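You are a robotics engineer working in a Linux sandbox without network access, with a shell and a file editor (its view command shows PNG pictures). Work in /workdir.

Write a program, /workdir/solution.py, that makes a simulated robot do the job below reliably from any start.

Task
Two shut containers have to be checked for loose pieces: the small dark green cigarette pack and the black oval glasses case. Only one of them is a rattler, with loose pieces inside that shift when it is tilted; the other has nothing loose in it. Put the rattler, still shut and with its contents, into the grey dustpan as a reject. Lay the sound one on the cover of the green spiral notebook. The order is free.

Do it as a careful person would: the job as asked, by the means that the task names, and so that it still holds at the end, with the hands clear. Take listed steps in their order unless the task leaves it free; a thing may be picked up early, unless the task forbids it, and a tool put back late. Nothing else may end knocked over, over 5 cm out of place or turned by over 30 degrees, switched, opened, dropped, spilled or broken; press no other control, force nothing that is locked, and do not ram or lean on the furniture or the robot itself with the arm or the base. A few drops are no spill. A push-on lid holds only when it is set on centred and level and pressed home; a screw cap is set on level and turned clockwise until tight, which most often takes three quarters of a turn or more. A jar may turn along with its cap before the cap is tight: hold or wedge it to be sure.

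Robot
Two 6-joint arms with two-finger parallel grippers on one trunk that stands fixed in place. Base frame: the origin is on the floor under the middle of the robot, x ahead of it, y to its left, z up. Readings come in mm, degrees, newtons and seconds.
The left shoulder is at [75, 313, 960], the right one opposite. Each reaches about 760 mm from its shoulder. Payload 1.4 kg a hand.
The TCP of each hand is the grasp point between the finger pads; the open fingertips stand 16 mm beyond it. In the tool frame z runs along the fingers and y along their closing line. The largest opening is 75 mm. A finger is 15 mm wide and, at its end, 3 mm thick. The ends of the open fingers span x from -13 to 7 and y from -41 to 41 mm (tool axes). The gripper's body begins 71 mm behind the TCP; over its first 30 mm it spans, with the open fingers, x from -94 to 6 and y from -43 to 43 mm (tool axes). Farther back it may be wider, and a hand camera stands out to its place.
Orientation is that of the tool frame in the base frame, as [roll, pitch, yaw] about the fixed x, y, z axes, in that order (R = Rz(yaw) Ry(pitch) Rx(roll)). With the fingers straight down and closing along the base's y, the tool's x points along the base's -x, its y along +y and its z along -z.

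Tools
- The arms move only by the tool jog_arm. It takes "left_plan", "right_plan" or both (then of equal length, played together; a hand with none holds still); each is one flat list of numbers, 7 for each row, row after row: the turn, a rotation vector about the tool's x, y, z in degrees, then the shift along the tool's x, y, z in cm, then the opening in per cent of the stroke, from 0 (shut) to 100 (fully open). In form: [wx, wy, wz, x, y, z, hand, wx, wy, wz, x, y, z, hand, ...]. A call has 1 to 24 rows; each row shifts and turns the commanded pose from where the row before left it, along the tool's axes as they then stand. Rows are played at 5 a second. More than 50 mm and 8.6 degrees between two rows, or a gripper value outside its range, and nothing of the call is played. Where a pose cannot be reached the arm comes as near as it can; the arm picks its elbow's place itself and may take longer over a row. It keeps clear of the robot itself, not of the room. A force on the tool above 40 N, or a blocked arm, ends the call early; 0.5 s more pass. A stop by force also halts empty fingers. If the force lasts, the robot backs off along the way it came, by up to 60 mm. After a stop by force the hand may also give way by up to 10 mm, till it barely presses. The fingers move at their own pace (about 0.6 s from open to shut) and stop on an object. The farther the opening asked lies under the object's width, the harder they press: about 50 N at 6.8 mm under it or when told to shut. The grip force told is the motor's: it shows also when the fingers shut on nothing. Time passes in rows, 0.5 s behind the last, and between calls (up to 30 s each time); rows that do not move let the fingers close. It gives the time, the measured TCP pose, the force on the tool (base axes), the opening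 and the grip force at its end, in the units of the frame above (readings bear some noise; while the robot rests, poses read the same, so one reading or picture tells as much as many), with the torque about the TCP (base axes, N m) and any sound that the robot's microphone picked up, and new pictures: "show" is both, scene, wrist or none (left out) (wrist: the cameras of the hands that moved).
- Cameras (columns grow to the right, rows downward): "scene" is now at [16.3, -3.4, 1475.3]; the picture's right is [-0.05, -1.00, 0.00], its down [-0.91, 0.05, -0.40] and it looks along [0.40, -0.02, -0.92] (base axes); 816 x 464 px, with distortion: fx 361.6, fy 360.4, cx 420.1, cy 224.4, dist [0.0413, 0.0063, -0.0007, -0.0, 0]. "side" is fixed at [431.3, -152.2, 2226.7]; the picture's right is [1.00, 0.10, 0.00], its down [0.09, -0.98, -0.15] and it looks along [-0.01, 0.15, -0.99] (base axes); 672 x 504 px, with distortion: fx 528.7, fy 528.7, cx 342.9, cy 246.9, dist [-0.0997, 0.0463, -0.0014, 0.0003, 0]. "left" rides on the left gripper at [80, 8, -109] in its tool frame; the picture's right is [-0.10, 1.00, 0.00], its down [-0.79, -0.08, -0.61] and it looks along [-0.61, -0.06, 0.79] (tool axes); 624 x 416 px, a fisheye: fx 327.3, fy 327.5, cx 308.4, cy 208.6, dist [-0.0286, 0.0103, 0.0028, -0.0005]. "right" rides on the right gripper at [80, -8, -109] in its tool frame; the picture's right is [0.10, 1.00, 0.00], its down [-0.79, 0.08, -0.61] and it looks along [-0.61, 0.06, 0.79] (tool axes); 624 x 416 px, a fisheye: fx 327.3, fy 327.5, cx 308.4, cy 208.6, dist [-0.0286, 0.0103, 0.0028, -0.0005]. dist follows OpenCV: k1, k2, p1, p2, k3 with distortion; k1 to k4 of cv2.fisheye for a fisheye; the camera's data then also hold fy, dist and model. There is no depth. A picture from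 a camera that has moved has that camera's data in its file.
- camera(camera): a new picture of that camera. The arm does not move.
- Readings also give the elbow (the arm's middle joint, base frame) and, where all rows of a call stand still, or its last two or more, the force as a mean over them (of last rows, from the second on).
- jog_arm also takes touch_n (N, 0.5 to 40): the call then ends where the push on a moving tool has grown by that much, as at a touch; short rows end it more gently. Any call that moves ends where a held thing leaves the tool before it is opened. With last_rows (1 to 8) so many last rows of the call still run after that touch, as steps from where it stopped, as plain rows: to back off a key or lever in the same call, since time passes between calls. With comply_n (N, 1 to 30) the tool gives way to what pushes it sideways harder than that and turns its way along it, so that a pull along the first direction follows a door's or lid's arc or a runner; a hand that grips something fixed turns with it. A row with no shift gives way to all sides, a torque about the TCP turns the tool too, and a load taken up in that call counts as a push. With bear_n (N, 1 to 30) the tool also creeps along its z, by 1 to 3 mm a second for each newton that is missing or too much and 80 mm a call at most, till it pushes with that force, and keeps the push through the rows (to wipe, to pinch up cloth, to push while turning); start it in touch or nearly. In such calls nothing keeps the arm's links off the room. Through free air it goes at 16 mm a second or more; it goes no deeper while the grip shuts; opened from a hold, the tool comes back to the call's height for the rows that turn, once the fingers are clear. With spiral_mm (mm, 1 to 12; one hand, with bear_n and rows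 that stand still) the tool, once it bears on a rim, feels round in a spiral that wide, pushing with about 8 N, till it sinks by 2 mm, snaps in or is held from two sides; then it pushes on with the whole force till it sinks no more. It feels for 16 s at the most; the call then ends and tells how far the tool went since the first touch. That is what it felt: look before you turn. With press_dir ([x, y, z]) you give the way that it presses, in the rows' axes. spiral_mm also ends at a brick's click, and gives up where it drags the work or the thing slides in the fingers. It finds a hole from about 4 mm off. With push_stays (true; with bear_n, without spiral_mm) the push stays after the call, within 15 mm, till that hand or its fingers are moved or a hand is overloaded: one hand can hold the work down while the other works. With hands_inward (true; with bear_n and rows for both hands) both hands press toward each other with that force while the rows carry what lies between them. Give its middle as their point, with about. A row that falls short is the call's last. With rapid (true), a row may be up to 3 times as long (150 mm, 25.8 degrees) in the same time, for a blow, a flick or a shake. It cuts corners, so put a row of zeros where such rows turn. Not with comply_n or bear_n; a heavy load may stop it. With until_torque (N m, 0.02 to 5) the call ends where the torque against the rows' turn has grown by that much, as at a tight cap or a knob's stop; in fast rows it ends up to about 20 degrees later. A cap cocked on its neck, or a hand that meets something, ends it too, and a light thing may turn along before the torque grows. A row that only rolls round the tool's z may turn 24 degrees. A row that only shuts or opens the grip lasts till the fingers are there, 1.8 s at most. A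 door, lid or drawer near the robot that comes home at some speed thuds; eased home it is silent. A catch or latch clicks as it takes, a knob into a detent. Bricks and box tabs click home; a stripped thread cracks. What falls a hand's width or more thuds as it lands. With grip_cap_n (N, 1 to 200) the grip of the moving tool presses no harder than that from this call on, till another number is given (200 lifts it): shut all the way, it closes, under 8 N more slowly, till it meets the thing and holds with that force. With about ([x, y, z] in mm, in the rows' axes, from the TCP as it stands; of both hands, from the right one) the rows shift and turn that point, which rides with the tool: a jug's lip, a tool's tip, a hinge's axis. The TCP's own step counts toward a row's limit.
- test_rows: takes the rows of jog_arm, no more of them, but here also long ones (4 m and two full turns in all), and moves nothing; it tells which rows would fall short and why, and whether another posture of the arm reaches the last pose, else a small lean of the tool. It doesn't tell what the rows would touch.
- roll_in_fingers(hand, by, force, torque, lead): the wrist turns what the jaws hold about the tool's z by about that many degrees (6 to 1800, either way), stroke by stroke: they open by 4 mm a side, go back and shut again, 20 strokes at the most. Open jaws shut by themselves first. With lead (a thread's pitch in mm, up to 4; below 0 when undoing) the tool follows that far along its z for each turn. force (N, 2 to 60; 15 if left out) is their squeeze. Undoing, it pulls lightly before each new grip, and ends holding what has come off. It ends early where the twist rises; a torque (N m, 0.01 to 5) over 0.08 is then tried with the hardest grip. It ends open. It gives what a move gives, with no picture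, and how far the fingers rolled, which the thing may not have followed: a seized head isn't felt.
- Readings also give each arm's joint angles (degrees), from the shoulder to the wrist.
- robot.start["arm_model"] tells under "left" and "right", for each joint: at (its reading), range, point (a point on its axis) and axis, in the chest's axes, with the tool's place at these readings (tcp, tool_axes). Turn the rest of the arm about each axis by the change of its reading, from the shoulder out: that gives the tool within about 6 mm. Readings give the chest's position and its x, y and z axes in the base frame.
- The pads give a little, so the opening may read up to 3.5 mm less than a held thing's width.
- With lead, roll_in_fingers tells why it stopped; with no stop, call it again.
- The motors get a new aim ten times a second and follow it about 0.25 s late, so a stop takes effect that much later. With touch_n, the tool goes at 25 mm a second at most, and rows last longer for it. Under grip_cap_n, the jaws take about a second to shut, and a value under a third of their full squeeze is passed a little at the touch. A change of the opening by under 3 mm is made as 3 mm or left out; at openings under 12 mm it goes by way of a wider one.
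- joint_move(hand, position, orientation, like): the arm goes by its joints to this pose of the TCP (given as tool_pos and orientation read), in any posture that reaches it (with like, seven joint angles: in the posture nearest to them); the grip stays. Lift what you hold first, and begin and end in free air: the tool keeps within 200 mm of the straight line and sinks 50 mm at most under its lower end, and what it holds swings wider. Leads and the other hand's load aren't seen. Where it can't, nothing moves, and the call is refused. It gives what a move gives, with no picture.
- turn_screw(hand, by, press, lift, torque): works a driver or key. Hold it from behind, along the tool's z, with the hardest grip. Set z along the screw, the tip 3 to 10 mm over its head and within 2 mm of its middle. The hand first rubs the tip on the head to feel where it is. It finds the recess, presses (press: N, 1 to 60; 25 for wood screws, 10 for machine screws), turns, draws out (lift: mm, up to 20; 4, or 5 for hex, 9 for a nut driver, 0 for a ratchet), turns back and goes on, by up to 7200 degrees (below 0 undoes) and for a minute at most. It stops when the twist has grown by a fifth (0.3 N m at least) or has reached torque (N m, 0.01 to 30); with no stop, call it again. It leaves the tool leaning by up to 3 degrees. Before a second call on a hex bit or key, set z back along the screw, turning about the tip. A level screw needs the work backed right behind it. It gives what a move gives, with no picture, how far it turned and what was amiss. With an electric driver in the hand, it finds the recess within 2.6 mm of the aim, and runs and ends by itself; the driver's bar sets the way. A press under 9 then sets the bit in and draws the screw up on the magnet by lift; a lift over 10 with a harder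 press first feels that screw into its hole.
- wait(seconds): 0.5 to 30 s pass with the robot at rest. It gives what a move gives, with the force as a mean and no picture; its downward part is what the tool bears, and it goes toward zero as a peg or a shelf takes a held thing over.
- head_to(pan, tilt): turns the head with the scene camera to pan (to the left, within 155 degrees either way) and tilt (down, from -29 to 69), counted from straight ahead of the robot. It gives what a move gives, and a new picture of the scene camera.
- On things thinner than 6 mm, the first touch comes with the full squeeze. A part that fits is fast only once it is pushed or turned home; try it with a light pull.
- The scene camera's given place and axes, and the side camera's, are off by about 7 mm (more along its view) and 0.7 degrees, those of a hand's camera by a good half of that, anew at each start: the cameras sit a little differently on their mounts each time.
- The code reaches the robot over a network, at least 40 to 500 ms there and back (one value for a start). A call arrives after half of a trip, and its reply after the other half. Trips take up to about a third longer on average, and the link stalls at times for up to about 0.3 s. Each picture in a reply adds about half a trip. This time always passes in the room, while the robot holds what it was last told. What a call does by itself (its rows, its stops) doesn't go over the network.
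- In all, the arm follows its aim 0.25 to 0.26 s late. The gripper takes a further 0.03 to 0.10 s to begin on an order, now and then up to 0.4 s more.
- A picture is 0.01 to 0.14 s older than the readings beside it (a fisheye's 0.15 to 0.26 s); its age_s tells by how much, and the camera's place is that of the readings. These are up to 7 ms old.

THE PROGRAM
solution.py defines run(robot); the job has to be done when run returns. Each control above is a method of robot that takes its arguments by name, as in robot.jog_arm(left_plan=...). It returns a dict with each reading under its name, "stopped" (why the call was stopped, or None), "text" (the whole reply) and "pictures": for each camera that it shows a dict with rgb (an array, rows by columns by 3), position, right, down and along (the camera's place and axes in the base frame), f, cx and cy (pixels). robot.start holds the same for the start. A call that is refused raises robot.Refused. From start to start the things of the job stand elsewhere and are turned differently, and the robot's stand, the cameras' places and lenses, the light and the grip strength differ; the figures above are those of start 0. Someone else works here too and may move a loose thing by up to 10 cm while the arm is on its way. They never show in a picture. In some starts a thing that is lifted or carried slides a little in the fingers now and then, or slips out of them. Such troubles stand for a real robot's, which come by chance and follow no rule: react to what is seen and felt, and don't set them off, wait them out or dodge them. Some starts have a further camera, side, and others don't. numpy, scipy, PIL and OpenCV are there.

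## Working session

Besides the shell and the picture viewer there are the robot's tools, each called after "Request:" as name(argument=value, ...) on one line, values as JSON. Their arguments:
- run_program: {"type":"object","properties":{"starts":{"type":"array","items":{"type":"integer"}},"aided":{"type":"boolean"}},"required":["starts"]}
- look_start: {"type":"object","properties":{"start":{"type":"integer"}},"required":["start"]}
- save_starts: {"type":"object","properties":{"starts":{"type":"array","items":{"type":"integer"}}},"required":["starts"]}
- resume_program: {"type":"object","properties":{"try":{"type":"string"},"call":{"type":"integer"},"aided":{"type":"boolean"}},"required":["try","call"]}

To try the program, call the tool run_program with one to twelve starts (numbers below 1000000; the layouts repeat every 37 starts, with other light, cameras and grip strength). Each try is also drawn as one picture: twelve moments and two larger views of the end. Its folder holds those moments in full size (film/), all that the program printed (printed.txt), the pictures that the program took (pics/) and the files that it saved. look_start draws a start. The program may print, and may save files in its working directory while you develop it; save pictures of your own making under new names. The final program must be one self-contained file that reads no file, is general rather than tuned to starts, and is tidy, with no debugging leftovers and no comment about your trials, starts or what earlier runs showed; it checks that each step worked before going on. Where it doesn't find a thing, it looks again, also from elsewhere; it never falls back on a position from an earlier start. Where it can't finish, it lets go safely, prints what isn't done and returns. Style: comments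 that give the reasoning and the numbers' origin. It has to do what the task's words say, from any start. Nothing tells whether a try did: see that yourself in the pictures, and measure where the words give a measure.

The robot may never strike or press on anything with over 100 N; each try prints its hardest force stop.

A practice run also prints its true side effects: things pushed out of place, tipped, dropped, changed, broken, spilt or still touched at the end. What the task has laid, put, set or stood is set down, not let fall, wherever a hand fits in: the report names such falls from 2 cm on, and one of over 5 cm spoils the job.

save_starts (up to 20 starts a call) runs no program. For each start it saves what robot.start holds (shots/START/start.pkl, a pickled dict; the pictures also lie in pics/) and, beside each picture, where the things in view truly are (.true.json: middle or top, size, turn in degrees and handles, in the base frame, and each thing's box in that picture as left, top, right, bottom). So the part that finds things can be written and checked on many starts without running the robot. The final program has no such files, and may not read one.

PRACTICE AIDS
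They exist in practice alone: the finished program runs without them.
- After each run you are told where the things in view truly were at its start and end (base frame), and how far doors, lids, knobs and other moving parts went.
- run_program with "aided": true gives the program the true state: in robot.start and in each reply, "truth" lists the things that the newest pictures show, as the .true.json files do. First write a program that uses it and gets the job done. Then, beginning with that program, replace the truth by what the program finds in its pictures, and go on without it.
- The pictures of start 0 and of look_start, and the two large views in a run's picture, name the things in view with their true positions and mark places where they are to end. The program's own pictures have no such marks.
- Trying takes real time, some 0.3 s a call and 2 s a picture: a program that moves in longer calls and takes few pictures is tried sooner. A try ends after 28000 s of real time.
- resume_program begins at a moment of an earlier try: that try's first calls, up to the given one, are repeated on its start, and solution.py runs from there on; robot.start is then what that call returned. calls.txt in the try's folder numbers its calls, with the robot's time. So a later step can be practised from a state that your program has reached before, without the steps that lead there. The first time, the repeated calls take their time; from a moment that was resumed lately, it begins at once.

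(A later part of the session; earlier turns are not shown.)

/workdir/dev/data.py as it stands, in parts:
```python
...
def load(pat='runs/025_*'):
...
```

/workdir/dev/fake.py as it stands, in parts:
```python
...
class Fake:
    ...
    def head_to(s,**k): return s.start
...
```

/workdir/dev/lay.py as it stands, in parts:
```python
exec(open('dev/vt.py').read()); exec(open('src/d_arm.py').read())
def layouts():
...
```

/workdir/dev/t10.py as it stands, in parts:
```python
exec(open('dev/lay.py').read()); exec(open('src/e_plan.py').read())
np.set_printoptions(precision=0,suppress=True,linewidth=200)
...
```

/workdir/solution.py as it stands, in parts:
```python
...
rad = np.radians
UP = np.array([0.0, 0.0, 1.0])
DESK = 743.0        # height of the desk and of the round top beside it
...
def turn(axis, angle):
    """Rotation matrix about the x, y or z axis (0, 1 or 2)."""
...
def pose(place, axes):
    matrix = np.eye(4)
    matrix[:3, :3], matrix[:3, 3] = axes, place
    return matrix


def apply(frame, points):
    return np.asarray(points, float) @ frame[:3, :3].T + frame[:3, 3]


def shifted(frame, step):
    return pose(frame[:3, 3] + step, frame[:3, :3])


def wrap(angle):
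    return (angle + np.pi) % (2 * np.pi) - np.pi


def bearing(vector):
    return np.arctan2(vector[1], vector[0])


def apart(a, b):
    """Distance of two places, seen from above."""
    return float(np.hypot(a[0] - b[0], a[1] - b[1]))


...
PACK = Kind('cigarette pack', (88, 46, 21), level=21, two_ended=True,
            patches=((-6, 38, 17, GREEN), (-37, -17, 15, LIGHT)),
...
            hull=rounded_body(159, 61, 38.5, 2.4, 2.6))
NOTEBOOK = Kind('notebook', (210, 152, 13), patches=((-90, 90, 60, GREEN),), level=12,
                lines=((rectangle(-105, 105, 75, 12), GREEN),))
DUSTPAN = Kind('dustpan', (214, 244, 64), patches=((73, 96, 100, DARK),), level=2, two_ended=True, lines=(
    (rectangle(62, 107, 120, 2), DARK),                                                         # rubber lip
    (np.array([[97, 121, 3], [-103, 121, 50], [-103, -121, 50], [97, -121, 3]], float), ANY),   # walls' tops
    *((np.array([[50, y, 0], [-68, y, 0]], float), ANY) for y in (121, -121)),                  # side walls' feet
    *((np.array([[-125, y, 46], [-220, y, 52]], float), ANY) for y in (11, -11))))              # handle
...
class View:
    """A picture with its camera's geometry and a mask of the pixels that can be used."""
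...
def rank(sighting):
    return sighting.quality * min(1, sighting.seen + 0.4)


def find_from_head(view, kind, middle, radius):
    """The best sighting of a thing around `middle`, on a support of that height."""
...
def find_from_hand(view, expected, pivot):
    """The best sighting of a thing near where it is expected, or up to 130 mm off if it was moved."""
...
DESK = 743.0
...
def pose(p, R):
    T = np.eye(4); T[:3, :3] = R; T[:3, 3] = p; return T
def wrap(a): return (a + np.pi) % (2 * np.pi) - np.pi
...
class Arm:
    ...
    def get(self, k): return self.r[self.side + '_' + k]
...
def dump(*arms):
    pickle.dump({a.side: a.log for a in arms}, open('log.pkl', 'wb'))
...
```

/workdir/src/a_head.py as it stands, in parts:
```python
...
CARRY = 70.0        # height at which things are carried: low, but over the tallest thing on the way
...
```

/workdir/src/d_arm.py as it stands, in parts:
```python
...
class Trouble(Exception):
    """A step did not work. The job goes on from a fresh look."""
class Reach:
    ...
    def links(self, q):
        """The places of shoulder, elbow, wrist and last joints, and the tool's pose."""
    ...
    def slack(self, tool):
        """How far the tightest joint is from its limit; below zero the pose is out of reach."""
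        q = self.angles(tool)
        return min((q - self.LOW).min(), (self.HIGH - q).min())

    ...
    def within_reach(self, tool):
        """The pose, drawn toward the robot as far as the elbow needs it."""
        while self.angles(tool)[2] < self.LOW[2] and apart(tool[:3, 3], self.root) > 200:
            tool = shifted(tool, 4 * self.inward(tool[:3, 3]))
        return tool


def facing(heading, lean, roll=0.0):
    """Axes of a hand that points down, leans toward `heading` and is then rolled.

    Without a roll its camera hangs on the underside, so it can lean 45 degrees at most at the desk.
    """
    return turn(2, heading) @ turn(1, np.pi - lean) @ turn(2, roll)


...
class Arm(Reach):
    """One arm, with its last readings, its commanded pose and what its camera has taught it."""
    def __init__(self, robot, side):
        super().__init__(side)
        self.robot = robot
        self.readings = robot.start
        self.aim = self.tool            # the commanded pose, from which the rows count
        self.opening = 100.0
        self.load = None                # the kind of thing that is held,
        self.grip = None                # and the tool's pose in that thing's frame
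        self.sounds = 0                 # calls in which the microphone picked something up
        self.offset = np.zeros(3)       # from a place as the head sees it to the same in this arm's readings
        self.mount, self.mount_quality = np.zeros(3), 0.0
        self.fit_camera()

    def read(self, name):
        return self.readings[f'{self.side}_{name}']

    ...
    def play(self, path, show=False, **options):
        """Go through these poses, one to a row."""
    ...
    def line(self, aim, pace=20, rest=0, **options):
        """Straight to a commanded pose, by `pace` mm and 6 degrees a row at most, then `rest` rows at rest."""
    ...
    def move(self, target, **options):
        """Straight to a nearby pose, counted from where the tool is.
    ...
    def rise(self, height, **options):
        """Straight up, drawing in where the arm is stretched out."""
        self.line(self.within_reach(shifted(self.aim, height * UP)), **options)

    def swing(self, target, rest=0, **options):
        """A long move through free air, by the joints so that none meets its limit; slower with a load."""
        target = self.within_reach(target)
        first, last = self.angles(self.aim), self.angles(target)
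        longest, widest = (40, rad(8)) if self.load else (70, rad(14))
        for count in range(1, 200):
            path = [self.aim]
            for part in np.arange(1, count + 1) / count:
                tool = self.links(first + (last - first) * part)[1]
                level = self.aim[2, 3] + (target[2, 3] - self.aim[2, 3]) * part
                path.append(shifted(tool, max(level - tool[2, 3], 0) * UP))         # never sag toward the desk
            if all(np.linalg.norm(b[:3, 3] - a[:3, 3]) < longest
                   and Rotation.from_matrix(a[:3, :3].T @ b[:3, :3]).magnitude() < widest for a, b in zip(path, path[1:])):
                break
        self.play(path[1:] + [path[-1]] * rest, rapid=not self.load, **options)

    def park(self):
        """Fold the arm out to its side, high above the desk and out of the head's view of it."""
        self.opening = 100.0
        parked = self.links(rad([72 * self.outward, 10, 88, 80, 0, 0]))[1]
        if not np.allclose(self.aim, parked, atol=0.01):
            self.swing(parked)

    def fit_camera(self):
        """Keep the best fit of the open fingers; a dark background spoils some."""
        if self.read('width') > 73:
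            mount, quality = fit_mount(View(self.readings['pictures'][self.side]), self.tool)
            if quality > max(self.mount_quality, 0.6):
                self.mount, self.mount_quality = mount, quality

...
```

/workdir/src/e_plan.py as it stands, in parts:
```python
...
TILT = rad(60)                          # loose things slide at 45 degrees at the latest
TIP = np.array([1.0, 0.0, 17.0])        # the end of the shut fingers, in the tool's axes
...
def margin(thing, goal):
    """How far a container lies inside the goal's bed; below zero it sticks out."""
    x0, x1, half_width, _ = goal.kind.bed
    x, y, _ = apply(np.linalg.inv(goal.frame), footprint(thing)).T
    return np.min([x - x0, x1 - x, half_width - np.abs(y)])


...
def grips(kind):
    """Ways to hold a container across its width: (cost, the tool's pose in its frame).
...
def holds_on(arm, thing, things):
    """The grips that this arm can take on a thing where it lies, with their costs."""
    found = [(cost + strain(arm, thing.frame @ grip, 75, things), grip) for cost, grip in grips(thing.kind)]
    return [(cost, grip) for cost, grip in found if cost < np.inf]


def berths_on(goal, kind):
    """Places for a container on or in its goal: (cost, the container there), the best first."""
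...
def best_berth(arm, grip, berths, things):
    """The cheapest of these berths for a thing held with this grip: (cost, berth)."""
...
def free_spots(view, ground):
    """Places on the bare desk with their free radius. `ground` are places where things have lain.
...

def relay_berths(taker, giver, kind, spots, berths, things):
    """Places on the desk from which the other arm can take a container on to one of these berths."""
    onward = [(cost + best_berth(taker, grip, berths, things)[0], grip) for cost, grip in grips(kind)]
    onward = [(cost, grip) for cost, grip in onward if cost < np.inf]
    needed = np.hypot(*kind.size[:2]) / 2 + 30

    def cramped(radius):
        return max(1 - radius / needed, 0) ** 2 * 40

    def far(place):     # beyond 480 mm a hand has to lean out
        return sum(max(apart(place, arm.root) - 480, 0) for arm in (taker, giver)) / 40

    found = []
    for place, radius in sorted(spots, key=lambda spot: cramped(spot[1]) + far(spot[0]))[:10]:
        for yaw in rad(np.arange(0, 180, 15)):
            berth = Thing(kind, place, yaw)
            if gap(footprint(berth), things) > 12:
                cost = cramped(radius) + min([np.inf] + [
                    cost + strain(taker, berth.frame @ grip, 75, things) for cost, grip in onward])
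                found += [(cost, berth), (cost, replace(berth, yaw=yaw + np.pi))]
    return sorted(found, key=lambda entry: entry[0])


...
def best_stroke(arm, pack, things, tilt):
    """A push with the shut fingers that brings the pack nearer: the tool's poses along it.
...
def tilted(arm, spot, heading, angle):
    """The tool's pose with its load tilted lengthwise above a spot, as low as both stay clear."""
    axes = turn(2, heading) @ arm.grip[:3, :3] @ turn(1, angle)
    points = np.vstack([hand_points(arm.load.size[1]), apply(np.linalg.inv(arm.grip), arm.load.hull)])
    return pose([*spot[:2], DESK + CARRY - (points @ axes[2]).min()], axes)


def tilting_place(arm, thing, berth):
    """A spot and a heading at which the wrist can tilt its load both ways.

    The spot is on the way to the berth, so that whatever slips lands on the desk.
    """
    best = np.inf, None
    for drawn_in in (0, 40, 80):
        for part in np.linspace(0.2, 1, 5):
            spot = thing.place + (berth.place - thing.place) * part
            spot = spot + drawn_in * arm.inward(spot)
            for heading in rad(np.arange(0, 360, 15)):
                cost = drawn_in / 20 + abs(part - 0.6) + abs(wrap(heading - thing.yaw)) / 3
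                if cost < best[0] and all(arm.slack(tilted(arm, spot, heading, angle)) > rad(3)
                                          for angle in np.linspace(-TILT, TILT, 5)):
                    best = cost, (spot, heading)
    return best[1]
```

```bash
cd /workdir; python - <<'E'
s=open('src/e_plan.py').read()
s=s[:s.index("def tilting_place")]+'''def tilting_poses(arm, spot):
    """Poses near a spot with the load level, tilted one way and tilted the other.

    The wrist can't tilt both ways in one place, so each pose has a place and a heading of its own.
    """
    steps = [np.array([x, y, 0]) for x in range(-150, 151, 50) for y in range(-150, 151, 50)]
    choices = []
    for angle in (0, TILT, -TILT):
        poses = [tilted(arm, spot, heading, angle) for heading in rad(np.arange(0, 360, 15))]
        choices.append([(np.linalg.norm(step) / 100, arm.angles(shifted(tool, step)), shifted(tool, step))
                        for tool in poses for step in steps if arm.slack(shifted(tool, step)) > rad(3 if angle else 10)])
    if not all(choices):
        raise Trouble(f'the {arm.side} arm has no room to tilt the {arm.load.name}')
    costs, angles = ([np.array([choice[k] for choice in some]) for some in choices] for k in (0, 1))
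    # Each tilted pose should be near the level one in its joints, and that near the present pose.
    ways = [costs[k] + np.linalg.norm(angles[0][:, None] - angles[k], axis=2) for k in (1, 2)]
    total = costs[0] + sum(way.min(axis=1) for way in ways) + np.linalg.norm(angles[0] - arm.angles(arm.aim), axis=1) / 4
    level = np.argmin(total)
    return choices[0][level][2], choices[1][ways[0][level].argmin()][2], choices[2][ways[1][level].argmin()][2]
'''
open('src/e_plan.py','w').write(s)
E
cat > src/f_job.py <<'E'
# --------------------------------------------------------------------------------------- job

def look_at(arm, thing):
    """Find a thing in the picture that came with the arm's last move."""
    sighting = find_from_hand(arm.view(), thing, arm.tool[:3, 3])
    if rank(sighting) < 0.5:
        raise Trouble(f'the {arm.side} hand does not see the {thing.kind.name} where it was')
    if abs(wrap(sighting.thing.yaw - thing.yaw)) > np.pi / 2:       # keep the same end in front
        return replace(sighting.thing, yaw=sighting.thing.yaw + np.pi), sighting.tilt
    return sighting.thing, sighting.tilt


def moved(a, b, distance, degrees):
    return apart(a.place, b.place) > distance or abs(wrap(2 * (a.yaw - b.yaw))) / 2 > rad(degrees)


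def pull_in(arm, pack, things, near_enough):
    """Draw the pack toward the robot with the fingertips, stroke by stroke, until it can be gripped."""
    tilt = np.eye(3)
    for count in range(7):
        # Look from where the stroke would begin, a hand's width up.
        path = best_stroke(arm, pack, things, tilt)
        if path is None:
            path = [arm.within_reach(pose(pack.place, facing(bearing(pack.place - arm.root), rad(60), np.pi / 2)))]
        arm.opening = 0 if count else 100
        arm.swing(shifted(path[0], 75 * UP), rest=1, show=True)
        found, tilt = look_at(arm, pack)
        if count == 0:
            arm.learn_offset(found.place - pack.place)
            things = [replace(thing, place=thing.place + found.place - pack.place) for thing in things]
        pack = found
        if near_enough(pack, things):
            return
        path = best_stroke(arm, pack, things, tilt)
        if path is None:
            raise Trouble('the fingertips reach no side of the pack')
        arm.opening = 0
        arm.swing(shifted(path[0], 38 * UP), rest=1, show=True)
        found, _ = look_at(arm, pack)
        if moved(found, pack, 12, 12):
            pack = found
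            arm.rise(40)
            continue
        path = [shifted(tool, found.place - pack.place) for tool in path]
        # Behind the pack the fingers come to rest on its far edge; the soft arm then presses with about 5 N.
        arm.move(path[0], pace=10)
        lag = np.clip(path[0][2, 3] - arm.tool[2, 3], -8, 8) * UP + (arm.aim[2, 3] - path[0][2, 3]) * UP
        for tool in path[1:]:
            arm.line(shifted(tool, lag), pace=10)
        way = (path[-1][:3, 3] - path[0][:3, 3]) * [1, 1, 0]
        way /= np.linalg.norm(way)
        arm.line(arm.within_reach(shifted(arm.aim, 65 * UP - 15 * way)), rest=1, show=True)
        pack, tilt = look_at(arm, replace(pack, place=pack.place + way * (apart(apply(path[0], TIP), apply(path[-1], TIP)) - 25)))
        if near_enough(pack, things):
            return
    raise Trouble('the pack is still out of reach')


def pick_up(arm, thing, grip):
    """Close in on a container, looking on the way, grip it and lift it."""
    tilt = np.eye(3)

    def backed(distance):
        tool = thing.frame @ grip
        axes = tilt.T @ tool[:3, :3]
        return pose(tool[:3, 3] - distance * axes[:, 2], axes)

    arm.opening = 100
    arm.swing(shifted(backed(110), backed(0)[:3, 0] * 15), rest=1, show=True)
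    found, tilt = look_at(arm, thing)
    if moved(found, thing, 60, 25):
        raise Trouble(f'the {thing.kind.name} has been moved')
    arm.learn_offset(found.place - thing.place)
    thing = found
    if arm.slack(backed(0)) < -rad(3):
        raise Trouble(f'the {thing.kind.name} lies farther away than it seemed')
    # Someone may move it until the last moment, so look twice more; 28 mm back the fingers are just above it.
    for distance in (60, 28):
        arm.move(backed(distance), rest=1, show=True)
        found, tilt = look_at(arm, thing)
        if moved(found, thing, 18, 12):
            raise Trouble(f'the {thing.kind.name} has been moved')
        thing = found
    arm.move(backed(0), pace=10, rest=1, show=True)
    if np.linalg.norm(arm.tool[:3, 3] - backed(0)[:3, 3]) > 4:
        arm.move(backed(0))
    if arm.tool[2, 3] - backed(0)[2, 3] > 9:
        raise Trouble(f'the fingers did not get down beside the {thing.kind.name}')
    arm.opening = 0
    arm.play([arm.aim] * 3, grip_cap_n=SQUEEZE[thing.kind])
    if not arm.holds(thing.kind):
        raise Trouble(f'the fingers missed the {thing.kind.name}')
    arm.load, arm.grip, arm.source = thing.kind, np.linalg.inv(thing.frame) @ arm.tool, thing
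    arm.rise(CARRY + 10)


def signs_of_loose_pieces(arm, spot):
    """Tilt the held container to each end in turn. A result above 1 means that it rattles.

    Loose pieces may be heard, and they stay at the end that was down last, which shows in the torque
    about the fingers' closing line once the container is level again.
    """
    level, *ends = tilting_poses(arm, spot)
    # Friction adds 0.03 N m against each joint's last motion, so they all come to rest from the same side.
    beside = arm.links(arm.angles(level) + rad([3, -5, 4, 4, 4, 4]))[1]
    arm.swing(level)
    arm.sounds, shifts = 0, []
    while len(shifts) < 2 or (len(shifts) < 5 and abs(np.mean(shifts)) > SHIFT / 2):
        torques = []
        for end in ends:
            arm.swing(end, beside, level, rest=2)
            torques.append(np.dot(arm.read('moment'), arm.tool[:3, 1]))
        shifts.append(torques[0] - torques[1])
    # A single sound may have come from elsewhere.
    return max(abs(np.mean(shifts)) / SHIFT, arm.sounds / 1.5)


def set_down(arm, berth, check=lambda: None):
    """Carry the load over a berth, lower it until the arm stalls, let go and rise."""
    target = berth.frame @ arm.grip
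    arm.swing(shifted(target, CARRY * UP), rest=1, show=True)
    check()
    arm.move(shifted(target, 26 * UP), rest=1, show=True)
    check()
    # The force reading is mostly friction, but a touch shows plainly as a hand that stops sinking. A load
    # that has turned in the fingers touches early, with one end; pressing on lays it flat.
    stalls = 0
    for _ in range(10):
        height = arm.tool[2, 3]
        arm.move(pose([*target[:2, 3], height - 9], target[:3, :3]) if stalls == 0 else shifted(arm.tool, -9 * UP))
        stalls = stalls + 1 if height - arm.tool[2, 3] < 3.5 else 0
        if stalls >= (1 if height - target[2, 3] < 4 else 2 if height - target[2, 3] < 12 else 3):
            break
    if not stalls or arm.tool[2, 3] - target[2, 3] > 22:
        raise Trouble(f'the {berth.kind.name} did not come to rest at the height of its place')
    let_go(arm, 9 * stalls - 6)


def let_go(arm, relief):
    """Ease the push by so many mm, open the fingers and rise clear."""
    arm.rise(relief)
    arm.load, arm.opening = None, 100
    arm.play([arm.aim] * 3)
    arm.rise(CARRY + 20)


class Job:
    """Each round starts from a fresh look at the desk and does the next thing that is missing."""

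    def __init__(self, robot):
        self.robot = robot
        self.arms = Arm(robot, 'left'), Arm(robot, 'right')
        self.signs = {}         # of loose pieces, for each container that has been tilted
        self.ground = []        # places where things have lain
        self.things, self.spots = {}, []

    def goal_of(self, kind):
        """Exactly one rattles. Pieces that fit in the pack may be too light to notice, so it is the
        rattler unless the case shows the stronger signs."""
        rattler = CASE if self.signs.get(CASE, 0) > max(self.signs.get(PACK, 0), 1) else PACK
        return DUSTPAN if kind is rattler else NOTEBOOK

    def survey(self):
        for arm in self.arms:
            arm.park()
        best, first = {}, None
        for pan, tilt in ((5, 55), (30, 48), (-25, 52)):
            view = View(self.robot.head_to(pan=pan, tilt=tilt)['pictures']['scene'])
            first = first or view
            for kind in (PACK, CASE, NOTEBOOK, DUSTPAN):
                if kind not in best or rank(best[kind][0]) < 0.7:
                    sighting = find_from_head(view, kind, np.array([480.0, 40.0, DESK]), 560)
                    if kind not in best or rank(sighting) > rank(best[kind][0]):
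                        best[kind] = sighting, view
            if min(rank(sighting) for sighting, _ in best.values()) >= 0.7:
                break
        for kind, (sighting, _) in best.items():
            if rank(sighting) < 0.5:
                raise Trouble(f'the {kind.name} was not found')
        self.things = {kind: sighting.thing for kind, (sighting, _) in best.items()}
        for kind in (PACK, CASE):       # what lies on a goal is higher than the desk, and so nearer
            for goal in (self.things[NOTEBOOK], self.things[DUSTPAN]):
                thing, eye = self.things[kind], best[kind][1].place
                if margin(thing, goal) > -kind.size[1]:
                    self.things[kind] = replace(thing, place=thing.place + (eye - thing.place) * goal.kind.bed[3] / (eye[2] - DESK))
        self.ground += [thing.place for thing in self.things.values()]
        self.spots = free_spots(first, self.ground)

    def missing(self):
        return [kind for kind in (CASE, PACK)
                if kind not in self.signs or margin(self.things[kind], self.things[self.goal_of(kind)]) < SLOP[kind]]

    def seen_by(self, arm, *left_out):
        """The things in an arm's own readings."""
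        return [replace(thing, place=thing.place + arm.offset) for kind, thing in self.things.items() if kind not in left_out]

    def berths(self, arm, kind):
        """Where this arm may take a container: to its goal, or to the desk for the other arm."""
        goal = self.things[self.goal_of(kind)]
        other = self.arms[arm is self.arms[0]]

        def for_arm(arm, berths):
            return [(cost, replace(berth, place=berth.place + arm.offset)) for cost, berth in berths]

        direct = berths_on(goal, kind)
        onward = [(cost, replace(berth, place=berth.place)) for cost, berth in direct]
        relays = relay_berths(other, arm, kind, self.spots, onward, [t for k, t in self.things.items() if k not in (kind, NOTEBOOK)],
                              [t for k, t in self.things.items() if k is not kind])
        return sorted(for_arm(arm, direct + [(cost + RELAY, berth) for cost, berth in relays]), key=lambda entry: entry[0])

    def bring(self, kind):
        best = np.inf, None, None, None
        for arm in self.arms:
            thing = replace(self.things[kind], place=self.things[kind].place + arm.offset)
            holds = holds_on(arm, thing, self.seen_by(arm, kind))
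            berths = self.berths(arm, kind) if holds else []
            for cost, grip in holds:
                onward, berth = best_berth(arm, grip, berths, self.seen_by(arm, kind, NOTEBOOK))
                if cost + onward < best[0]:
                    best = cost + onward, arm, grip, berth
        _, arm, grip, berth = best
        if arm is None:
            raise Trouble(f'no arm can take the {kind.name} to the {self.goal_of(kind).name}')
        thing = replace(self.things[kind], place=self.things[kind].place + arm.offset)
        before = arm.offset
        pick_up(arm, thing, grip)
        if kind not in self.signs:
            self.signs[kind] = signs_of_loose_pieces(arm, 0.4 * arm.source.place + 0.6 * (berth.place + arm.offset - before))
            print(f'Tilted the {kind.name}:', 'it rattles.' if self.signs[kind] > 1 else 'nothing was heard or felt.')
        _, berth = best_berth(arm, arm.grip, self.berths(arm, kind), self.seen_by(arm, kind, NOTEBOOK))
        if berth is None:
            raise Trouble(f'the {kind.name} is not held so that it could be set down at its goal')
        set_down(arm, berth, lambda: self.robot.camera(camera='scene'))

    def advance(self):
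        missing = self.missing()
        if PACK in missing:
            arm = min(self.arms, key=lambda arm: apart(arm.root, self.things[PACK].place))

            def near_enough(pack, things):
                return apart(pack.place, arm.root) < 520 or any(cost < 3.5 for cost, _ in holds_on(arm, pack, things))

            pack, things = self.seen_by(arm, CASE, NOTEBOOK, DUSTPAN)[0], self.seen_by(arm, PACK)
            if not near_enough(pack, things):
                return pull_in(arm, pack, things, near_enough)
        return self.bring(missing[0])

    def recover(self):
        """Leave both hands empty, open and above everything."""
        for arm in self.arms:
            for _ in range(3):
                try:
                    if arm.load:
                        arm.rise(max(DESK + CARRY + 25 - arm.tool[2, 3], 0))
                        set_down(arm, arm.source)
                    if arm.tool[2, 3] < DESK + CARRY + 30:
                        if arm.read('width') > 3:       # something may be between the fingers
                            arm.opening = 100
                            arm.play([arm.aim] * 3)
                        arm.rise(DESK + CARRY + 50 - arm.tool[2, 3])
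                    break
                except Trouble as trouble:
                    print(f'While clearing the hand: {trouble}.')

    def work(self):
        for _ in range(12):
            try:
                self.survey()
                if not self.missing():
                    print('Done.')
                    return
                self.advance()
            except Trouble as trouble:
                print(f'Starting over: {trouble}.')
                self.recover()
        print('Not done')


SQUEEZE = {PACK: 15, CASE: 25}
SHIFT = 0.06
RELAY = 2
SLOP = {PACK: -12, CASE: -15}


def run(robot):
    Job(robot).work()
E
python - <<'E'
s=open('src/d_arm.py').read()
a=s.index("    def swing("); b=s.index("    def park(")
s=s[:a]+'''    def swing(self, *targets, rest=0, **options):
        """Long moves through free air, by the joints so that none meets its limit; slower with a load."""
        longest, widest = (40, rad(8)) if self.load else (70, rad(14))
        path = [self.aim]
        for target in map(self.within_reach, targets):
            start = path[-1]
            first, last = self.angles(start), self.angles(target)
            for count in range(1, 100):
                leg = []
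                for part in np.arange(1, count + 1) / count:
                    tool = self.links(first + (last - first) * part)[1]
                    sag = start[2, 3] + (target[2, 3] - start[2, 3]) * part - tool[2, 3]
                    leg.append(shifted(tool, max(sag, 0) * UP))
                if all(np.linalg.norm(b[:3, 3] - a[:3, 3]) < longest
                       and Rotation.from_matrix(a[:3, :3].T @ b[:3, :3]).magnitude() < widest
                       for a, b in zip([start] + leg, leg)):
                    break
            path += leg
        self.play(path[1:] + [path[-1]] * rest, rapid=not self.load, **options)

'''+s[b:]
s=s.replace("""        self.grip = None                # and the tool's pose in that thing's frame
""","""        self.grip = None                # the tool's pose in that thing's frame,
        self.source = None              # and the thing as it lay before
""")
s=s.replace("""    def fit_camera(self):""","""    def learn_offset(self, change):
        self.offset = np.clip(self.offset + change, -45, 45)

    def fit_camera(self):""")
open('src/d_arm.py','w').write(s)
s=open('src/e_plan.py').read()
s=s.replace("def relay_berths(taker, giver, kind, spots, berths, things):","def relay_berths(taker, giver, kind, spots, berths, raised, things):")
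s=s.replace("best_berth(taker, grip, berths, things)[0], grip) for cost, grip in grips(kind)]","best_berth(taker, grip, berths, raised)[0], grip) for cost, grip in grips(kind)]")
open('src/e_plan.py','w').write(s)
E
cat > dev/tail.py <<'E'


# ---- development logging (not part of the final program)
import pickle as _pickle, time as _time
_LOG = []
def _say(*a):
    with open('trace.txt', 'a') as f: print(*a, file=f)
def _n(v, d=0): return '[' + ' '.join('%.*f' % (d, x) for x in np.ravel(v)) + ']'
def _th(t): return '%s %s %.0f' % (t.kind.name.split()[-1], _n(t.place), np.degrees(wrap(t.yaw)))
_PH = ['']
class _Robot:
    def __init__(s, r): s.r = r; s.start = r.start; s.Refused = r.Refused; s.n = 0; _LOG.append(dict(call='start', r=r.start, ph='', n=0))
    def __getattr__(s, name):
        def call(**k):
            s.n += 1; r = getattr(s.r, name)(**k); _LOG.append(dict(call=name, k=k, r=r, ph=_PH[-1], n=s.n)); _Robot.last = s.n; return r
        return call
def _truth():
    for e in _LOG[::-1]:
        if e['r'].get('pictures'): return {t['name']: t for t in e['r'].get('truth') or []}
def _wrap(name, after=None, owner=None):
    f = getattr(owner, name) if owner else globals()[name]
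    def g(*a, **k):
        if not after: _PH.append(name); _say('==', name, *[_th(x) for x in a if isinstance(x, Thing)])
        try: out = f(*a, **k)
        except Trouble as t:
            if not after: _say('!!', name, t)
            raise
        finally:
            if not after: _PH.pop()
        if after: after(out, *a, **k)
        elif isinstance(out, float): _say('  ->', round(out, 2))
        return out
    setattr(owner, name, g) if owner else globals().__setitem__(name, g)
def _sight(s, view, *a, **k):
    t = _truth().get(s.thing.kind.name); _LOG[-1].setdefault('sight', []).append((s.thing.kind.name, s.thing.place, s.thing.yaw, s.tilt, s.seen, s.quality))
    _say('   see', _th(s.thing), 'q%.2f s%.2f' % (s.quality, s.seen), _n(Rotation.from_matrix(s.tilt).as_rotvec(degrees=True)[:2], 1), 'TRUE %s %s t%s' % (_n(t['centre']), t['yaw'], t['tilt']) if t else '')
_play = Arm.play
def _logged(a, path, *x, **k):
    try: _play(a, path, *x, **k)
    finally:
        r = a.readings; _LOG[-1].update(side=a.side, aim=a.aim, load=a.load and a.load.name, grip=a.grip, mount=a.mount, offset=a.offset)
        _say('%d %s t%.1f n%d at%s err%s e%.0f F%s w%.1f g%.0f' % (_Robot.last, a.side[0], r['time_s'], len(path), _n(a.tool[:3, 3]), _n(a.tool[:3, 3] - a.aim[:3, 3]), a.read('joint angles')[3], _n(a.read('contact_force')), a.read('width'), a.read('grasp_force')), r.get('heard') or '', (r['stopped'] or '')[:150])
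Arm.play = _logged
for _f in ('find_from_head', 'find_from_hand'): _wrap(_f, _sight)
for _f in ('pull_in', 'pick_up', 'signs_of_loose_pieces', 'set_down'): _wrap(_f)
for _f in ('survey', 'recover'): _wrap(_f, None, Job)
_run = run
def run(robot):
    try: _run(_Robot(robot))
    finally: _pickle.dump(_LOG, open('log.pkl', 'wb'))
E
cat > dev/build.sh <<'E'
#!/bin/sh
cd /workdir
python - "$@" <<'P'
import glob,sys
s='\n\n'.join(open(f).read().strip('\n')+'\n' for f in sorted(glob.glob('src/*.py')))
for f in sys.argv[1:]: s+=open(f).read()
open('solution.py','w').write(s)
P
python -c "import solution"
E
chmod +x dev/build.sh; dev/build.sh dev/tail.py
```

```text
(no output)
```

```bash
cd /workdir && ls -la src dev && cat dev/build.sh && cat src/a_head.py src/b_things.py
```

```text
dev:
total 6996
drwxr-xr-x 2 agent agent    4096 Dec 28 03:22 .
drwxr-xr-x 8 agent agent    4096 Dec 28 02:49 ..
-rw-r--r-- 1 agent agent    1122 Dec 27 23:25 a1.py
-rw-r--r-- 1 agent agent    2391 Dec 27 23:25 a2.py
-rw-r--r-- 1 agent agent     753 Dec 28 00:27 a3.py
-rw-r--r-- 1 agent agent     994 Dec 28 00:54 a4.py
-rw-r--r-- 1 agent agent    1133 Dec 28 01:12 a5.py
-rw-r--r-- 1 agent agent     681 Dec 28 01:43 a6.py
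-rw-r--r-- 1 agent agent    2098 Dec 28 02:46 avg.py
-rwxr-xr-x 1 agent agent     248 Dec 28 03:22 build.sh
-rw-r--r-- 1 agent agent    1877 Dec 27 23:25 cam0.py
-rw-r--r-- 1 agent agent     951 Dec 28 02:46 data.py
-rw-r--r-- 1 agent agent     732 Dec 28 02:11 e10.py
-rw-r--r-- 1 agent agent    1854 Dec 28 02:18 e11.py
-rw-r--r-- 1 agent agent    1329 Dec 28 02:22 e12.py
-rw-r--r-- 1 agent agent    1247 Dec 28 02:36 e13.py
-rw-r--r-- 1 agent agent    2627 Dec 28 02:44 e14.py
-rw-r--r-- 1 agent agent    2553 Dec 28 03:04 e15.py
-rw-r--r-- 1 agent agent    2530 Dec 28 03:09 e16.py
-rw-r--r-- 1 agent agent    2776 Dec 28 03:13 e17.py
-rw-r--r-- 1 agent agent    1268 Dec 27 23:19 e2.py
-rw-r--r-- 1 agent agent    2633 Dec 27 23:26 e3.py
-rw-r--r-- 1 agent agent     958 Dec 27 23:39 e4.py
-rw-r--r-- 1 agent agent     824 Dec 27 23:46 e5.py
-rw-r--r-- 1 agent agent    1019 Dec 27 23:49 e6.py
-rw-r--r-- 1 agent agent     741 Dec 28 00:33 e7.py
-rw-r--r-- 1 agent agent     880 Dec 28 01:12 e8.py
-rw-r--r-- 1 agent agent     906 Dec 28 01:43 e9.py
-rw-r--r-- 1 agent agent    1204 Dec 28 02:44 fake.py
-rw-r--r-- 1 agent agent    1305 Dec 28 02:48 fing.py
-rw-r--r-- 1 agent agent     879 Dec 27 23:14 kin.py
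-rw-r--r-- 1 agent agent     400 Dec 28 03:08 lay.py
-rw-r--r-- 1 agent agent    6003 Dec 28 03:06 lib0.py
-rw-r--r-- 1 agent agent 2225805 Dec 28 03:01 m1.png
-rw-r--r-- 1 agent agent 1938626 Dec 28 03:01 m2.png
-rw-r--r-- 1 agent agent     330 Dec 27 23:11 m3.py
-rw-r--r-- 1 agent agent 1343041 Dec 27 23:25 m_004_start17.png
-rw-r--r-- 1 agent agent 1430713 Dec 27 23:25 m_004_start9.png
-rw-r--r-- 1 agent agent     833 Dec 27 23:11 mont.py
-rw-r--r-- 1 agent agent     639 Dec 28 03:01 ortho2.py
-rw-r--r-- 1 agent agent     691 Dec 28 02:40 ortho_all.py
-rw-r--r-- 1 agent agent     457 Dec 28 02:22 pics.py
-rw-r--r-- 1 agent agent    1011 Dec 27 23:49 plot.py
-rw-r--r-- 1 agent agent     703 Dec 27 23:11 summ.py
-rw-r--r-- 1 agent agent     628 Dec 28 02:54 t1.py
-rw-r--r-- 1 agent agent     632 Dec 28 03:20 t10.py
-rw-r--r-- 1 agent agent     767 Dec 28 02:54 t2.py
-rw-r--r-- 1 agent agent     868 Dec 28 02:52 t3.py
-rw-r--r-- 1 agent agent    2362 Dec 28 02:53 t4.py
-rw-r--r-- 1 agent agent     885 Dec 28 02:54 t5.py
-rw-r--r-- 1 agent agent    1803 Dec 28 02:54 t6.py
-rw-r--r-- 1 agent agent     467 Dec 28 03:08 t7.py
-rw-r--r-- 1 agent agent    1488 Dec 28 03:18 t8.py
-rw-r--r-- 1 agent agent    1163 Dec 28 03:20 t9.py
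-rw-r--r-- 1 agent agent    2733 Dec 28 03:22 tail.py
-rw-r--r-- 1 agent agent    1974 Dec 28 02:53 vt.py

src:
total 72
drwxr-xr-x 2 agent agent  4096 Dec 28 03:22 .
drwxr-xr-x 8 agent agent  4096 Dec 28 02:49 ..
-rw-r--r-- 1 agent agent  2026 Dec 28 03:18 a_head.py
-rw-r--r-- 1 agent agent  3747 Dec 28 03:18 b_things.py
-rw-r--r-- 1 agent agent 15550 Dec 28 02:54 c_vision.py
-rw-r--r-- 1 agent agent 10132 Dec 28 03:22 d_arm.py
-rw-r--r-- 1 agent agent  9839 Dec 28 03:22 e_plan.py
-rw-r--r-- 1 agent agent 13603 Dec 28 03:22 f_job.py
#!/bin/sh
cd /workdir
python - "$@" <<'P'
import glob,sys
s='\n\n'.join(open(f).read().strip('\n')+'\n' for f in sorted(glob.glob('src/*.py')))
for f in sys.argv[1:]: s+=open(f).read()
open('solution.py','w').write(s)
P
python -c "import solution"
"""Check two shut containers for loose pieces and sort them.

Lengths are in mm, angles in radians and places in the robot's base frame, unless a comment says
otherwise. A pose is a 4 x 4 matrix.
"""
from dataclasses import dataclass, replace

import cv2
import numpy as np
from scipy.spatial.transform import Rotation

rad = np.radians
UP = np.array([0.0, 0.0, 1.0])
DESK = 743.0        # height of the desk and of the round top beside it
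CARRY = 70.0        # height at which things are carried: low, but over the tallest thing on the way


# ---------------------------------------------------------------------------------- geometry

def turn(axis, angle):
    """Rotation matrix about the x, y or z axis (0, 1 or 2)."""
    c, s = np.cos(angle), np.sin(angle)
    i, j = (axis + 1) % 3, (axis + 2) % 3
    matrix = np.eye(3)
    matrix[i, i], matrix[i, j], matrix[j, i], matrix[j, j] = c, -s, s, c
    return matrix


def pose(place, axes):
    matrix = np.eye(4)
    matrix[:3, :3], matrix[:3, 3] = axes, place
    return matrix


def apply(frame, points):
    return np.asarray(points, float) @ frame[:3, :3].T + frame[:3, 3]


def shifted(frame, step):
    return pose(frame[:3, 3] + step, frame[:3, :3])


def wrap(angle):
    return (angle + np.pi) % (2 * np.pi) - np.pi


def bearing(vector):
    return np.arctan2(vector[1], vector[0])


def apart(a, b):
    """Distance of two places, seen from above."""
    return float(np.hypot(a[0] - b[0], a[1] - b[1]))


def rectangle(x0, x1, half_width, z):
    """Closed loop that runs anticlockwise, seen from above."""
    return np.array([[x0, -half_width, z], [x1, -half_width, z], [x1, half_width, z],
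                     [x0, half_width, z], [x0, -half_width, z]], float)


def along(line, count):
    """That many evenly spaced points on a polyline."""
    run = np.r_[0, np.cumsum(np.linalg.norm(np.diff(line, axis=0), axis=1))]
    at = np.linspace(0, run[-1], count)
    return np.stack([np.interp(at, run, line[:, k]) for k in range(line.shape[1])], axis=1)


# ------------------------------------------------------------------------------------ things

# The colour of a patch, or what an edge has more of on its left side. ANY is a step either way.
DARK, GREEN, LIGHT, ANY = range(4)


@dataclass(frozen=True, eq=False)
class Kind:
    """Shape of a thing, measured in close pictures.

    Its x runs along its length, and its origin lies under its middle.
    """
    name: str
    size: tuple
    hull: np.ndarray = None     # points of a dark convex body, whose silhouette is looked for
    lines: tuple = ()           # (polyline, DARK / GREEN / ANY) of further edges
    patches: tuple = ()         # (x from, x to, half width, colour) of plain parts of its top
    level: float = 0.0          # height at which most of its edges lie
    two_ended: bool = False     # whether its two ends look different
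    blocks: tuple = ()          # (x from, x to, y from, y to, top) of boxes that a hand must keep out of
    bed: tuple = None           # (x from, x to, half width, height) of the area on which things are laid

    def spots(self):
        """For each patch, 16 points spread over it, and its colour."""
        return [(np.array([[x, y, self.level] for x in np.linspace(x0, x1, 4) for y in np.linspace(-half, half, 4)]),
                 colour) for x0, x1, half, colour in self.patches]


def rounded_body(length, width, height, plan, section):
    """Points on a superellipsoid; the two exponents tell how square its plan and section are."""
    def power(value, exponent):
        return np.sign(value) * np.abs(value) ** (2 / exponent)
    around, up = np.meshgrid((np.arange(64) + 0.5) * np.pi / 32, np.linspace(-1.57, 1.57, 21))
    inset = width / 2 * (1 - power(np.cos(up), section))
    end = 0.62 * width - inset
    x = np.sign(np.cos(around)) * (length / 2 - 0.62 * width) + end * power(np.cos(around), plan)
    y = (width / 2 - inset) * power(np.sin(around), plan)
    return np.stack([x, y, height / 2 * (1 + power(np.sin(up), section))], axis=-1).reshape(-1, 3)


PACK = Kind('cigarette pack', (88, 46, 21), level=21, two_ended=True, blocks=((-44, 44, -23, 23, 21),),
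            patches=((-6, 38, 17, GREEN), (-37, -17, 15, LIGHT)),
            hull=np.vstack([rectangle(-43.8, 43.8, 23, 0), rectangle(-43.8, 43.8, 23, 20.5)]),
            lines=((rectangle(-41.5, -13.5, 18.8, 20.5)[::-1], DARK),))         # its white label
CASE = Kind('glasses case', (159, 61, 39), patches=((-60, 60, 20, DARK),), level=20,
            hull=rounded_body(159, 61, 38.5, 2.4, 2.6), blocks=((-80, 80, -31, 31, 40),))
NOTEBOOK = Kind('notebook', (210, 152, 13), patches=((-90, 90, 60, GREEN),), level=12,
                lines=((rectangle(-105, 105, 75, 12), GREEN),),
                blocks=((-105, 105, -77, 77, 13),), bed=(-105, 105, 72, 13))
DUSTPAN = Kind('dustpan', (214, 244, 64), patches=((73, 96, 100, DARK),), level=2, two_ended=True, lines=(
    (rectangle(62, 107, 120, 2), DARK),                                                         # rubber lip
    (np.array([[97, 121, 3], [-103, 121, 50], [-103, -121, 50], [97, -121, 3]], float), ANY),   # walls' tops
    *((np.array([[50, y, 0], [-68, y, 0]], float), ANY) for y in (121, -121)),                  # side walls' feet
    *((np.array([[-125, y, 46], [-220, y, 52]], float), ANY) for y in (11, -11))),              # handle
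    blocks=((-110, -100, -122, 122, 64), (-238, -100, -15, 15, 64),
            *((-110, x, y - 4, y + 4, top) for y in (121, -121) for x, top in ((-40, 55), (30, 38), (100, 20)))),
    bed=(-100, 62, 117, 2))


@dataclass(frozen=True, eq=False)
class Thing:
    kind: Kind
    place: np.ndarray
    yaw: float

    @property
    def frame(self):
        return pose(self.place, turn(2, self.yaw))
```

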